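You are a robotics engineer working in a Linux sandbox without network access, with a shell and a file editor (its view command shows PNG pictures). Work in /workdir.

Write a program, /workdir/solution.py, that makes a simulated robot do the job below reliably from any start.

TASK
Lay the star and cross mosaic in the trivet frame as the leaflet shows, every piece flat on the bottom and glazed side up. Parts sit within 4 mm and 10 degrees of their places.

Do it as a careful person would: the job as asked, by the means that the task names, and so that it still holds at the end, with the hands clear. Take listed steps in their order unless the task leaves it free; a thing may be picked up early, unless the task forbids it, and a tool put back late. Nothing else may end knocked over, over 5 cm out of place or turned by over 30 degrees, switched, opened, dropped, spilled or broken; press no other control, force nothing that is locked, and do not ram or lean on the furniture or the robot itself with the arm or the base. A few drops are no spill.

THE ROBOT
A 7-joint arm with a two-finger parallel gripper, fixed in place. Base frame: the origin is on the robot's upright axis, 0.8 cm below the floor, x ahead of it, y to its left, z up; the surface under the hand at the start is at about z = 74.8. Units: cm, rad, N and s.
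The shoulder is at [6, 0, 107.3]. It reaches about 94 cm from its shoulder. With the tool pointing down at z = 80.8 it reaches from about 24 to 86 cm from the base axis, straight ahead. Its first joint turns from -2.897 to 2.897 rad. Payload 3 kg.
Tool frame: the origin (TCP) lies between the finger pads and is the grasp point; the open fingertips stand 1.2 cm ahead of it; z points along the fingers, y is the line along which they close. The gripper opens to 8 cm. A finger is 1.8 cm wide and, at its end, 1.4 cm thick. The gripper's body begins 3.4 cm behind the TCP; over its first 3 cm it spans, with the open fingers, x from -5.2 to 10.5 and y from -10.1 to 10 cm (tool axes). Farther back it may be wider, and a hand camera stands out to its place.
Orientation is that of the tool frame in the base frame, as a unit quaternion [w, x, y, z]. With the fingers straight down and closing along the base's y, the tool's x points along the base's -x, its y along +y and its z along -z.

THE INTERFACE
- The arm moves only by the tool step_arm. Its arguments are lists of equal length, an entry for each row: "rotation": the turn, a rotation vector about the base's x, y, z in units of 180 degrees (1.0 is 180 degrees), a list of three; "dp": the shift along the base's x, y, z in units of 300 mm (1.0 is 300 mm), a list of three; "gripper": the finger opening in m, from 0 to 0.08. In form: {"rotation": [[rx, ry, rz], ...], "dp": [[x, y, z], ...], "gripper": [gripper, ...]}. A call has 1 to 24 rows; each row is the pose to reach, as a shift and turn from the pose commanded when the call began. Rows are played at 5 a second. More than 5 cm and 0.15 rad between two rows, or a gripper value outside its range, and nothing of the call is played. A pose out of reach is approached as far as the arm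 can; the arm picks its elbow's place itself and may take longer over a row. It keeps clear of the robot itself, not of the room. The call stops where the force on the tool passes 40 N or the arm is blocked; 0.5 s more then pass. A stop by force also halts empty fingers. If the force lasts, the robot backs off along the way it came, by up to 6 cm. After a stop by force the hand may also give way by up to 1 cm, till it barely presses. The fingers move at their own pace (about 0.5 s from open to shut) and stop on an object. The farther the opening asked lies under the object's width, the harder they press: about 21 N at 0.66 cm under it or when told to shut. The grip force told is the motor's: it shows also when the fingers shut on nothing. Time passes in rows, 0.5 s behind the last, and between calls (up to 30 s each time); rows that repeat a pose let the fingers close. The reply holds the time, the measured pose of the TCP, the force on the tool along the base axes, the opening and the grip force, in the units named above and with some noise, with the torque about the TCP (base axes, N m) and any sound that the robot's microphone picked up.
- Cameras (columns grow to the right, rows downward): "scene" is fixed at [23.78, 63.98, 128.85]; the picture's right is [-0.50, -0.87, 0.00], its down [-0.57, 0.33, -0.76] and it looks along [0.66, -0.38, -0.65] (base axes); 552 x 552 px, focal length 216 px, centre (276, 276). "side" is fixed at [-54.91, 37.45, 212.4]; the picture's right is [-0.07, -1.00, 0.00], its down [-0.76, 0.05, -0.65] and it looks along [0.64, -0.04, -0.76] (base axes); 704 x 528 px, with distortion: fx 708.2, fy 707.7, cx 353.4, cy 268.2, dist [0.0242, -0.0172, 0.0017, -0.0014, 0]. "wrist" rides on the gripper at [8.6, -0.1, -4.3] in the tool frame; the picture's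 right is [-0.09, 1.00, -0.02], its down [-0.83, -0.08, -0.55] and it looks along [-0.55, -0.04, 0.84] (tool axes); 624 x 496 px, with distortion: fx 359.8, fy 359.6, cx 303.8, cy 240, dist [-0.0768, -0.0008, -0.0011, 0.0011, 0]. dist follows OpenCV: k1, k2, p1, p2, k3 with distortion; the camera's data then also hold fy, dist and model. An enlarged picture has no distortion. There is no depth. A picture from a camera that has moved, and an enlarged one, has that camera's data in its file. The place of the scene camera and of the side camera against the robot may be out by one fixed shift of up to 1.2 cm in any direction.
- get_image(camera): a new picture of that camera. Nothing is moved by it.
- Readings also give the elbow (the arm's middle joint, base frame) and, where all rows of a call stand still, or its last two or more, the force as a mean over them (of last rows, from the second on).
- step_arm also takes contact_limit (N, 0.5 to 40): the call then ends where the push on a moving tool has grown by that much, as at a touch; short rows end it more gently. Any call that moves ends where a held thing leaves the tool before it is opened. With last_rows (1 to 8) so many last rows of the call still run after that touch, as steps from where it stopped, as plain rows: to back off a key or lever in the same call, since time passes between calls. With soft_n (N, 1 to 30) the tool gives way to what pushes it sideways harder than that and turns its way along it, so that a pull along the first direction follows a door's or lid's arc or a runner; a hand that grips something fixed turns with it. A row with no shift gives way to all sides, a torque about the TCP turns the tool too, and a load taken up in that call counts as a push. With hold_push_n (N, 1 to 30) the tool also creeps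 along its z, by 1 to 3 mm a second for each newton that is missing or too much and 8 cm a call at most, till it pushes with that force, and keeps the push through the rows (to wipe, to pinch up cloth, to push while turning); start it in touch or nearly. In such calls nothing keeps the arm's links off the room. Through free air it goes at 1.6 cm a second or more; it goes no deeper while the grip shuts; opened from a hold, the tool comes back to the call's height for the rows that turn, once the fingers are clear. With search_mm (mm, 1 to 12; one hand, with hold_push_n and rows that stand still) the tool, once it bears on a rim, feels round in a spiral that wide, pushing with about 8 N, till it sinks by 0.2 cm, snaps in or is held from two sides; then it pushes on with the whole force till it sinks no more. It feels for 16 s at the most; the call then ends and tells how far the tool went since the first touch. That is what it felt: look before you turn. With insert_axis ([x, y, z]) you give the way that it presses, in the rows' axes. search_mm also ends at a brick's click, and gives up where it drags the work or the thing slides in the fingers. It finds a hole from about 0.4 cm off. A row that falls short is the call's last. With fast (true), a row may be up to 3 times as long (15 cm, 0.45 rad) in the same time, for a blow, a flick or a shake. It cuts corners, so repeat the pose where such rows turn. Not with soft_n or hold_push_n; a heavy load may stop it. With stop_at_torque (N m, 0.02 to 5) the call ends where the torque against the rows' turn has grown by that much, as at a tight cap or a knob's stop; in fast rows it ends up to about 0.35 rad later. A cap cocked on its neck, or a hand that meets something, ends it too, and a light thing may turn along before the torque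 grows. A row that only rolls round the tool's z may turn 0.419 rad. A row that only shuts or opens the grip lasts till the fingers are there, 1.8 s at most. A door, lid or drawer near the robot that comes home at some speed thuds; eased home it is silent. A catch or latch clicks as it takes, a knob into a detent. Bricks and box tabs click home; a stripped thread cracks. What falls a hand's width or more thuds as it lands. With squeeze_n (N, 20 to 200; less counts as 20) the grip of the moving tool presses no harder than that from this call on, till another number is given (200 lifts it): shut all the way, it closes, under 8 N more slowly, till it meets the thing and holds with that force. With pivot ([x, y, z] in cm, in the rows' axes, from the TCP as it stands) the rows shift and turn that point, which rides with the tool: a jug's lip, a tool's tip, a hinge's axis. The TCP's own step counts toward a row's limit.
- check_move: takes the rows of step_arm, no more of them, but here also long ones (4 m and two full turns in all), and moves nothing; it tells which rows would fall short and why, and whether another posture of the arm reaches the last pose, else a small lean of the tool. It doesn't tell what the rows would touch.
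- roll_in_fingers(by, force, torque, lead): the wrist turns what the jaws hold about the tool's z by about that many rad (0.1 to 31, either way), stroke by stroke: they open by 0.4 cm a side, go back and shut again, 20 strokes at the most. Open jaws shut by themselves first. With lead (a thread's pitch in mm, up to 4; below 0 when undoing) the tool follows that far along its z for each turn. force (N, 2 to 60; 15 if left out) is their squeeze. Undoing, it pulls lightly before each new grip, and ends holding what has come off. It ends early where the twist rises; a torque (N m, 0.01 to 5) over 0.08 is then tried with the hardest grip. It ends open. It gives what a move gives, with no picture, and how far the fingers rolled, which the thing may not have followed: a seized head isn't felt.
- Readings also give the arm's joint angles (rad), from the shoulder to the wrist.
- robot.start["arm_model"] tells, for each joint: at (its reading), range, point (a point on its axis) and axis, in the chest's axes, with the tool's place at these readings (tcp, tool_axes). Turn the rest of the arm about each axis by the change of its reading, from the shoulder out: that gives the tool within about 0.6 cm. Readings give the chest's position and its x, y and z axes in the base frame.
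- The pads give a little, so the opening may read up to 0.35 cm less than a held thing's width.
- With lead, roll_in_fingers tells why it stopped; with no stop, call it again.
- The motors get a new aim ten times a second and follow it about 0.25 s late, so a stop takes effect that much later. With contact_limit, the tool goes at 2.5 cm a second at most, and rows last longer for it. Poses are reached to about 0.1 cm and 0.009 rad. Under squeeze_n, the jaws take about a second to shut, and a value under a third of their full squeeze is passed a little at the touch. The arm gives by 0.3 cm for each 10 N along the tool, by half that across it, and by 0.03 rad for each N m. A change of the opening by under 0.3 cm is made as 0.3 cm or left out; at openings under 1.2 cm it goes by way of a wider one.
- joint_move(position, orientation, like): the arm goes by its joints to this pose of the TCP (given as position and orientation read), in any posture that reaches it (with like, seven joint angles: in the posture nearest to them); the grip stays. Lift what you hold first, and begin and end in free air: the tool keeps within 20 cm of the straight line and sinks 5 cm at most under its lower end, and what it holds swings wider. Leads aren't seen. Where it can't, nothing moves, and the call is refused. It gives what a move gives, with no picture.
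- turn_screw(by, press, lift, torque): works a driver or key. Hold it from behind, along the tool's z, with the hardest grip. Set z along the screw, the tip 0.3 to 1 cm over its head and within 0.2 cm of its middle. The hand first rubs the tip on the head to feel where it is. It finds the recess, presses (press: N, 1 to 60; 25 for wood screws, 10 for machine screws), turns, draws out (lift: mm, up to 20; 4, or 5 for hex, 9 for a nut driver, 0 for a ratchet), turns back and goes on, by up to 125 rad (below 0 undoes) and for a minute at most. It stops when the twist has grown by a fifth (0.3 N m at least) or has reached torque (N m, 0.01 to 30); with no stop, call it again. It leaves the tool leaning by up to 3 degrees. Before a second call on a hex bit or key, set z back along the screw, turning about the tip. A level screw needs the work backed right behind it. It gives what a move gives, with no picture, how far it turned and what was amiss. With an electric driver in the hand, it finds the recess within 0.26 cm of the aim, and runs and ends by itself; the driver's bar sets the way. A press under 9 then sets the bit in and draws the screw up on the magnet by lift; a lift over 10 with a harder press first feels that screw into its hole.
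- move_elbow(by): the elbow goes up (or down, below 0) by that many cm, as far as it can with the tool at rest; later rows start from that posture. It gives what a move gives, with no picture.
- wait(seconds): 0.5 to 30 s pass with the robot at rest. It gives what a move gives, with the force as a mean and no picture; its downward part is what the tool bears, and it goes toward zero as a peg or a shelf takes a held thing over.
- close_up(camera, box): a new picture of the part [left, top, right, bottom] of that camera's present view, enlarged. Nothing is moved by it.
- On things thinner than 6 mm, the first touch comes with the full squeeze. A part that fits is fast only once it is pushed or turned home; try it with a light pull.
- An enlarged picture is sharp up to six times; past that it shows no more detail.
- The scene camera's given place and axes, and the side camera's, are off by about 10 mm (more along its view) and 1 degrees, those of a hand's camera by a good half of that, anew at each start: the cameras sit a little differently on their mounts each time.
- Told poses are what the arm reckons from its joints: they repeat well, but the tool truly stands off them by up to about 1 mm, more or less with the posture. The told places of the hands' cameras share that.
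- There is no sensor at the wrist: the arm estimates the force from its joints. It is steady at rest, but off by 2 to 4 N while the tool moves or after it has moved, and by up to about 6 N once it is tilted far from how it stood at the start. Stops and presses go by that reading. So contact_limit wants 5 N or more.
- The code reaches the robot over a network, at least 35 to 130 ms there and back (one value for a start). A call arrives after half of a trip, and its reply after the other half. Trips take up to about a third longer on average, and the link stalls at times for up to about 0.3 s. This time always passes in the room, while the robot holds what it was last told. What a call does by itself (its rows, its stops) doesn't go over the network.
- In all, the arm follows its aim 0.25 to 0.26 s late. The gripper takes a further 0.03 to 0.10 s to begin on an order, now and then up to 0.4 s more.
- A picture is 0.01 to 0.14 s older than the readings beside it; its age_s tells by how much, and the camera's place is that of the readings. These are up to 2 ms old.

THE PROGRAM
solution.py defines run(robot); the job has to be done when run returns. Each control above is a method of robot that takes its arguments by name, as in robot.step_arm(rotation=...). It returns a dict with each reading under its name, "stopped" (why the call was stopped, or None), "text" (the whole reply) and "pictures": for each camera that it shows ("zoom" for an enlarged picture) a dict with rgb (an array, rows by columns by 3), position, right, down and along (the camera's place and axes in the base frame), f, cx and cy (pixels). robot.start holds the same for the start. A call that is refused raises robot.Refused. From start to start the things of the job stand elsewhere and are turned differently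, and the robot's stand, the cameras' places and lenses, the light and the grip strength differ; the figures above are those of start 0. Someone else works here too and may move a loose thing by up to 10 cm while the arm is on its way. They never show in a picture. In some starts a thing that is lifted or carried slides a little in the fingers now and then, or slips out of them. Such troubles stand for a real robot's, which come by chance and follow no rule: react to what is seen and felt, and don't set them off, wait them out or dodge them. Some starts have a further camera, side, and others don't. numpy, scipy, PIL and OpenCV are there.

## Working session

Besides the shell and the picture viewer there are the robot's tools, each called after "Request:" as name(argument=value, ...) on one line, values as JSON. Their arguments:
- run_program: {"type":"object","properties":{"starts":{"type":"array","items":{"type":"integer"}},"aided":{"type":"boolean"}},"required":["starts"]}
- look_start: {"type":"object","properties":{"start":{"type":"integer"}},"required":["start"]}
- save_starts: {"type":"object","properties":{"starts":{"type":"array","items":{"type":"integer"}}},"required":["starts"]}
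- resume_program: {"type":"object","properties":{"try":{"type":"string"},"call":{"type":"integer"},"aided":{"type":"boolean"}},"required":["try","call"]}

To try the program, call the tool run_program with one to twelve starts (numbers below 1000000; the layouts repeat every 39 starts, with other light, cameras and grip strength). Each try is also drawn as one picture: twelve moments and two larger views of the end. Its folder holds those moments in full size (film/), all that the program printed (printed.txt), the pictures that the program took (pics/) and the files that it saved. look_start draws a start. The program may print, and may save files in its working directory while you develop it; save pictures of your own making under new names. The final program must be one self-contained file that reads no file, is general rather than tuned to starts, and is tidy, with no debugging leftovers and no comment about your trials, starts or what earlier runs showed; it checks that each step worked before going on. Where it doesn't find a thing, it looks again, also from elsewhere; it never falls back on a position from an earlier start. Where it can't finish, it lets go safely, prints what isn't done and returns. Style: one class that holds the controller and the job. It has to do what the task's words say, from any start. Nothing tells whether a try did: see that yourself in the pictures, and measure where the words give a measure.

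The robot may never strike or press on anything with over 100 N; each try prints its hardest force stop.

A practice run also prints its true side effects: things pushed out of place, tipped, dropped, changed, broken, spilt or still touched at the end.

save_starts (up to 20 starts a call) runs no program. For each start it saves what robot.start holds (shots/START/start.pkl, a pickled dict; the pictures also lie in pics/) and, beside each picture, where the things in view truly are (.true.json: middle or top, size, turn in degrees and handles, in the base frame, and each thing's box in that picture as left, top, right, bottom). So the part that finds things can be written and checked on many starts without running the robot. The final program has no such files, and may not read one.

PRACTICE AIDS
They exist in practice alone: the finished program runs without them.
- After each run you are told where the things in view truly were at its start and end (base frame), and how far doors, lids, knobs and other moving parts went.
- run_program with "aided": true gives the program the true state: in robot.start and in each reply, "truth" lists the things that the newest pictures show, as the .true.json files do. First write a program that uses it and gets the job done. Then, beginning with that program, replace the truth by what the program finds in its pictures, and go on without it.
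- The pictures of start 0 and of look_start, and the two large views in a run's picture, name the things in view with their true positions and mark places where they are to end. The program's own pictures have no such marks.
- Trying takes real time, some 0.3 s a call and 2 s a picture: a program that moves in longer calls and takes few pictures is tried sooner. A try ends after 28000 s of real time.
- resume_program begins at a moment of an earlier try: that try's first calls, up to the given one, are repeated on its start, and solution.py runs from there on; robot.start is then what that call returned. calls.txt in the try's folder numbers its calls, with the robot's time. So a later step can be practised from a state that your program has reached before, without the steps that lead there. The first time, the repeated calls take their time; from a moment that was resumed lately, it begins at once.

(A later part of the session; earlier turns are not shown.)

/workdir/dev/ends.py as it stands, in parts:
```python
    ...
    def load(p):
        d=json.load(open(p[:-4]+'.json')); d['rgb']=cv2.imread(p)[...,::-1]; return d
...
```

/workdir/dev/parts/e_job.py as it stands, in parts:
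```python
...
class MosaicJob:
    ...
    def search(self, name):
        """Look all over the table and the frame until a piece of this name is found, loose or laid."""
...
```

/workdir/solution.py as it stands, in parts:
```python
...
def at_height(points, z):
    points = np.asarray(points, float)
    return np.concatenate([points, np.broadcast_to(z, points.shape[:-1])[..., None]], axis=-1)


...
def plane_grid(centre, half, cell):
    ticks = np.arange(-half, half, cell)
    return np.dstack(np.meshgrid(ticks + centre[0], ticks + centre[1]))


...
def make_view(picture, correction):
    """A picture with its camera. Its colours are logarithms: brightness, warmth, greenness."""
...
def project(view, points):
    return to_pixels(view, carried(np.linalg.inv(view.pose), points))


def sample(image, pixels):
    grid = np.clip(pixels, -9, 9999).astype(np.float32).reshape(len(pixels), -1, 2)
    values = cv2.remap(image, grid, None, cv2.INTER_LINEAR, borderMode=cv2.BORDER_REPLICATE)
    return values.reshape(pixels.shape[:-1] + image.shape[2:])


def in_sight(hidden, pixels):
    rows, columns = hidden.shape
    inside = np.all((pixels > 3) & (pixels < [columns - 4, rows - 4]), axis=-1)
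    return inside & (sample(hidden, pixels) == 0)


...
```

View /workdir/dev/m2.png

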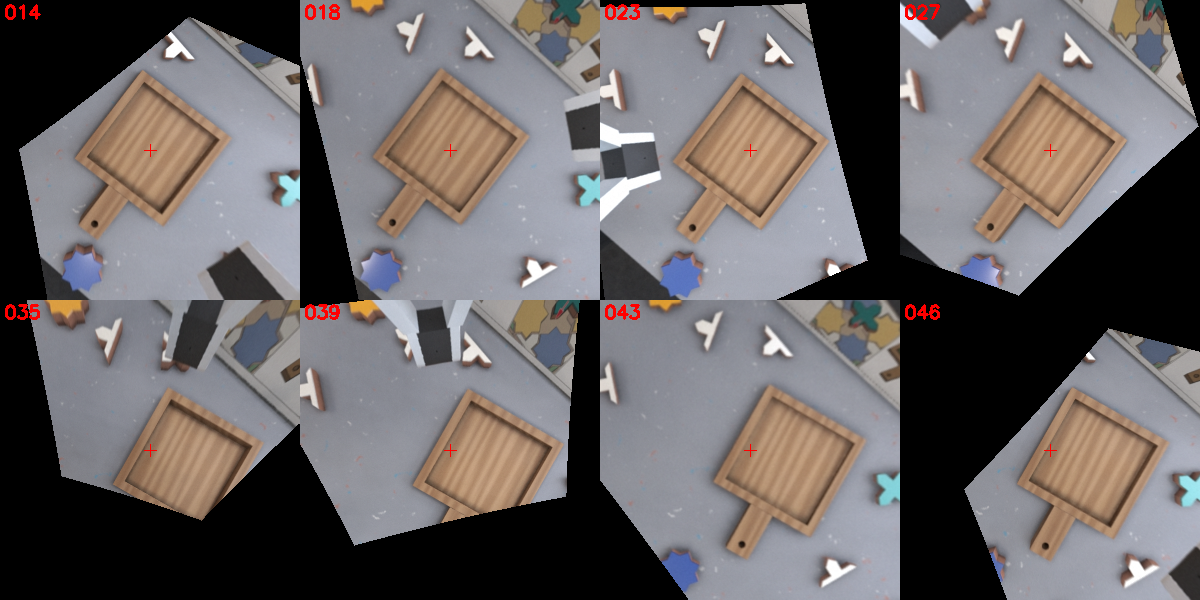

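```bash
cd /workdir && cat > /tmp/ev.py <<'EOF'
import sys,glob,re,cv2,numpy as np
rows=[]
for st,pat,ks in ((119,r'z\.{7}wIzz',(-1,1,15,29,30,31)),(122,r'\.wz\.{5}wI',(-1,0,1,2,3,4)),(112,r'\.wz\.{5}wI',(-1,0,1,2,3,4)),(115,r'\.wz\.{3}wzwI',(-2,0,1,2,3,5)),(123,r'\.wz\.{3}wzwI',(-2,0,1,2,3,5))):
    d=f'/workdir/runs/039_start{st}'
    L=[l.split() for l in open(d+'/calls.txt')]
    s=''.join({'step_arm':'.','wait':'w','get_image':'I','close_up':'z','move_elbow':'e','joint_move':'J'}[l[3]] for l in L)
    P=sorted([p for p in glob.glob(d+'/pics/*.png') if not p.split('/')[-1].startswith('000')],key=lambda p:int(p.split('/')[-1].split('_')[0]))
    m=re.search(pat,s); i0=len(re.findall('[Iz]',s[:m.start()])); ims=[]
    for k in ks:
        im=cv2.resize(cv2.imread(P[i0+k]),(300,238),interpolation=cv2.INTER_AREA); cv2.putText(im,f'{st}: {i0+k}',(4,18),0,0.55,(0,0,255),2); ims.append(im)
    rows.append(np.hstack(ims))
cv2.imwrite('/workdir/dev/m2.png',np.vstack(rows))
EOF
python /tmp/ev.py; cat runs/039_start119/printed.txt
```

```text
All pieces lie flat, at most 1.6 mm off their places.
```

View /workdir/dev/m2.png

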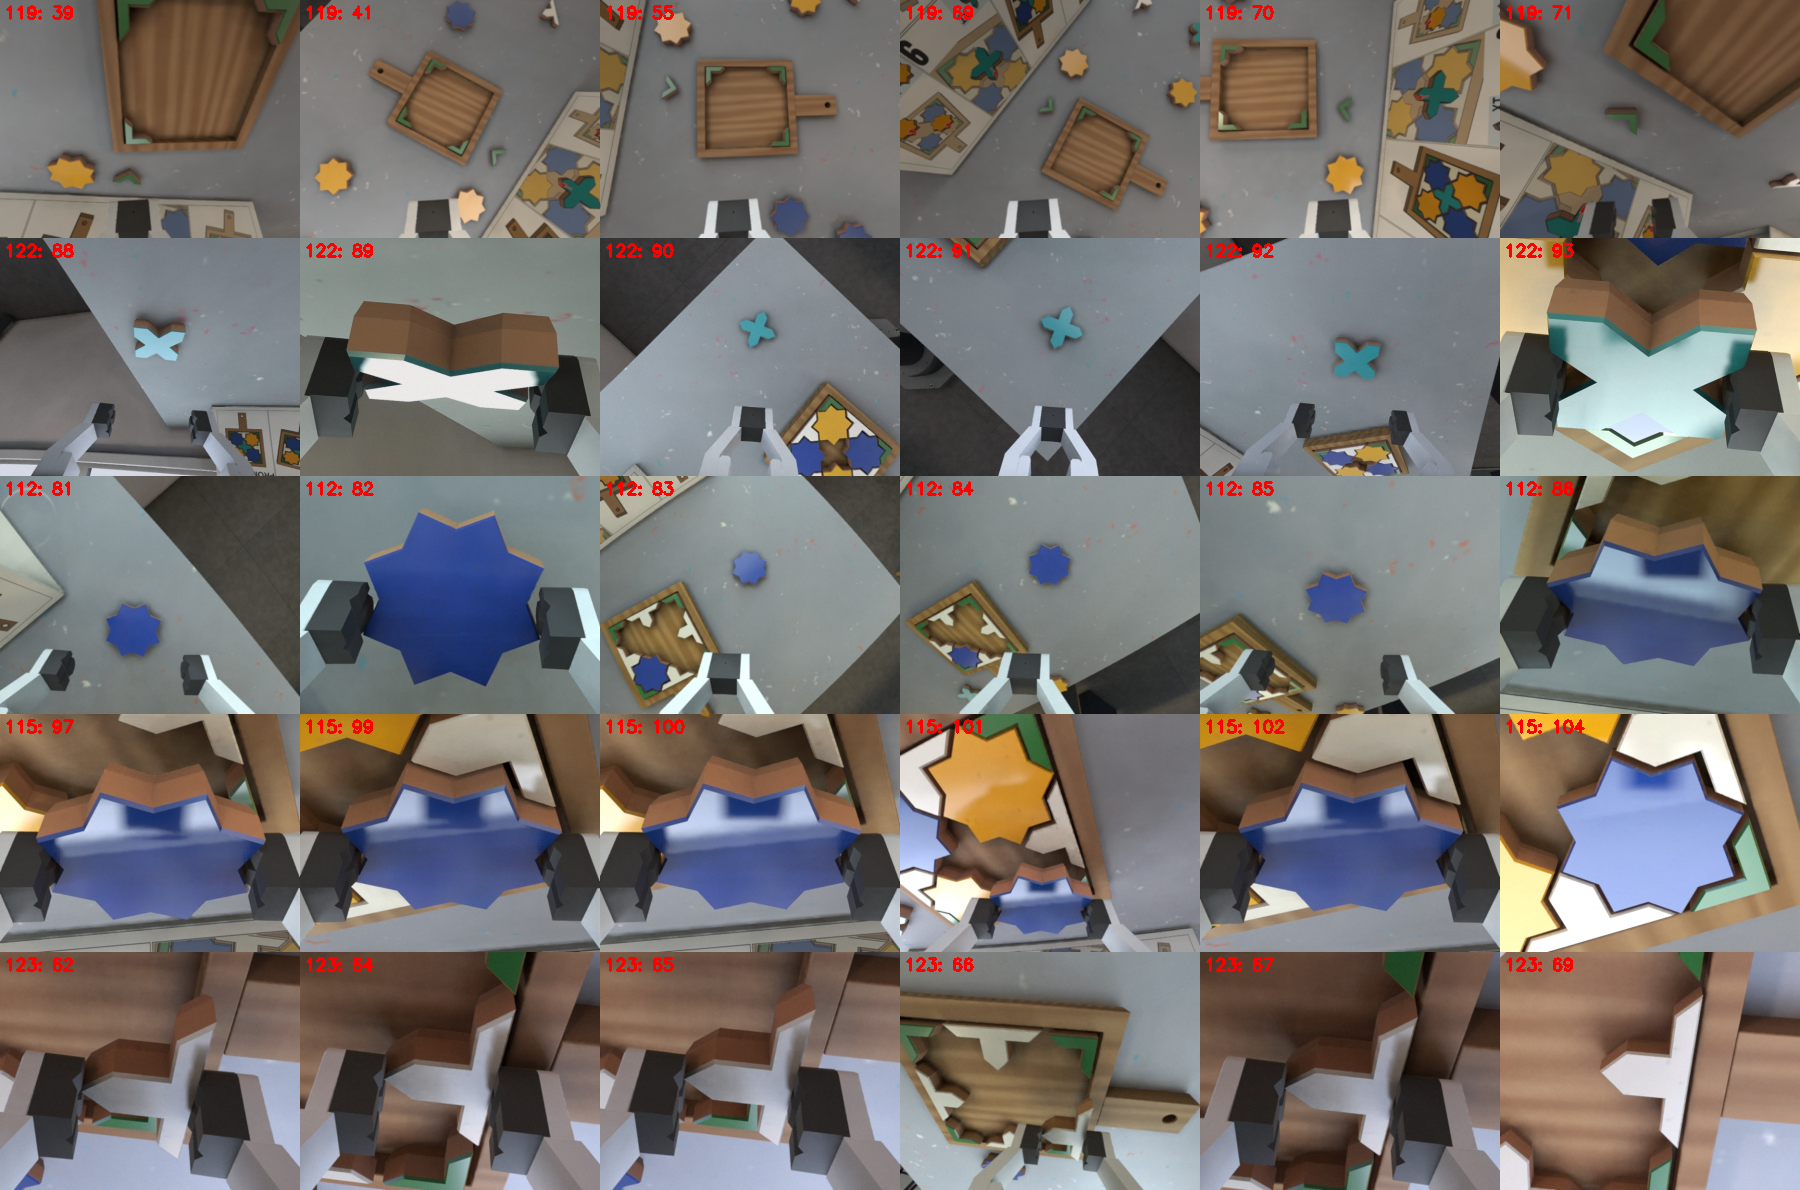

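```bash
cd /workdir && cat > /tmp/ev2.py <<'EOF'
import sys,glob,re,json
sys.path.insert(0,'/workdir')
from solution import *
rows=[]
for st,z in ((112,74.4),(119,74.4),(123,75.7)):
    d=f'/workdir/runs/039_start{st}'
    L=[l.split() for l in open(d+'/calls.txt')]
    s=''.join({'step_arm':'.','wait':'w','get_image':'I','close_up':'z','move_elbow':'e','joint_move':'J'}[l[3]] for l in L)
    P=sorted([p for p in glob.glob(d+'/pics/*.png') if not p.split('/')[-1].startswith('000')],key=lambda p:int(p.split('/')[-1].split('_')[0]))
    m=re.search(r'wI\.{7}wI',s); i0=len(re.findall('[Iz]',s[:m.start()])); ims=[]
    for k in range(3):
        p=P[i0+k]; j=json.load(open(p[:-4]+'.json')); j['rgb']=cv2.imread(p); v=make_view(j,np.eye(4))
        if k==0: c=(v.pose[:3,3]+v.pose[:3,2]*(z-v.pose[2,3])/v.pose[2,2])[:2]
        px=project(v,at_height(plane_grid(c,18,18/150)[::-1],z)); im=(sample(j['rgb'],px)*in_sight(v.hidden,px)[...,None]).astype(np.uint8).copy()
        cv2.drawMarker(im,(150,150),(0,0,255),0,12); cv2.putText(im,f'{st}: {i0+k}',(4,18),0,0.6,(0,0,255),2); ims.append(im[:300,:300])
    rows.append(np.hstack(ims))
cv2.imwrite('/workdir/dev/m2.png',np.vstack(rows))
EOF
python /tmp/ev2.py; cmp solution.py dev/old/v11/solution_final.py && echo same; grep -n -E "^class |^def run|print\(" solution.py; grep -n -i -E "#.*(start [0-9]|trial|run [0-9]|debug)|imwrite|pickle|open\(" solution.py; tail -5 solution.py
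```

```text
same
687:class MosaicJob:
1632:            print(f'The job is not finished: {trouble}.')
1636:            print(f'Not in place: {", ".join(undone)}.')
1638:            print(f'All pieces lie flat, at most {10 * max(map(self.off_by, self.slots)):.1f} mm off their places.')
1641:def run(robot):
            print(f'All pieces lie flat, at most {10 * max(map(self.off_by, self.slots)):.1f} mm off their places.')


def run(robot):
    MosaicJob(robot).run()
```

View /workdir/dev/m2.png

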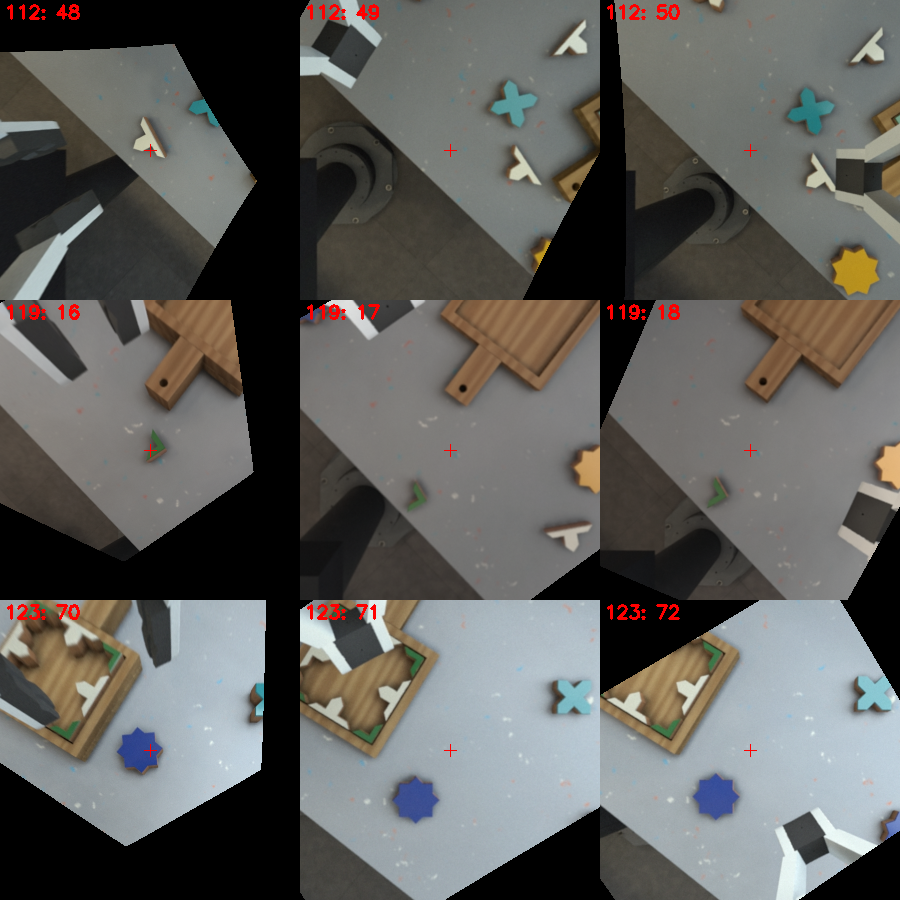

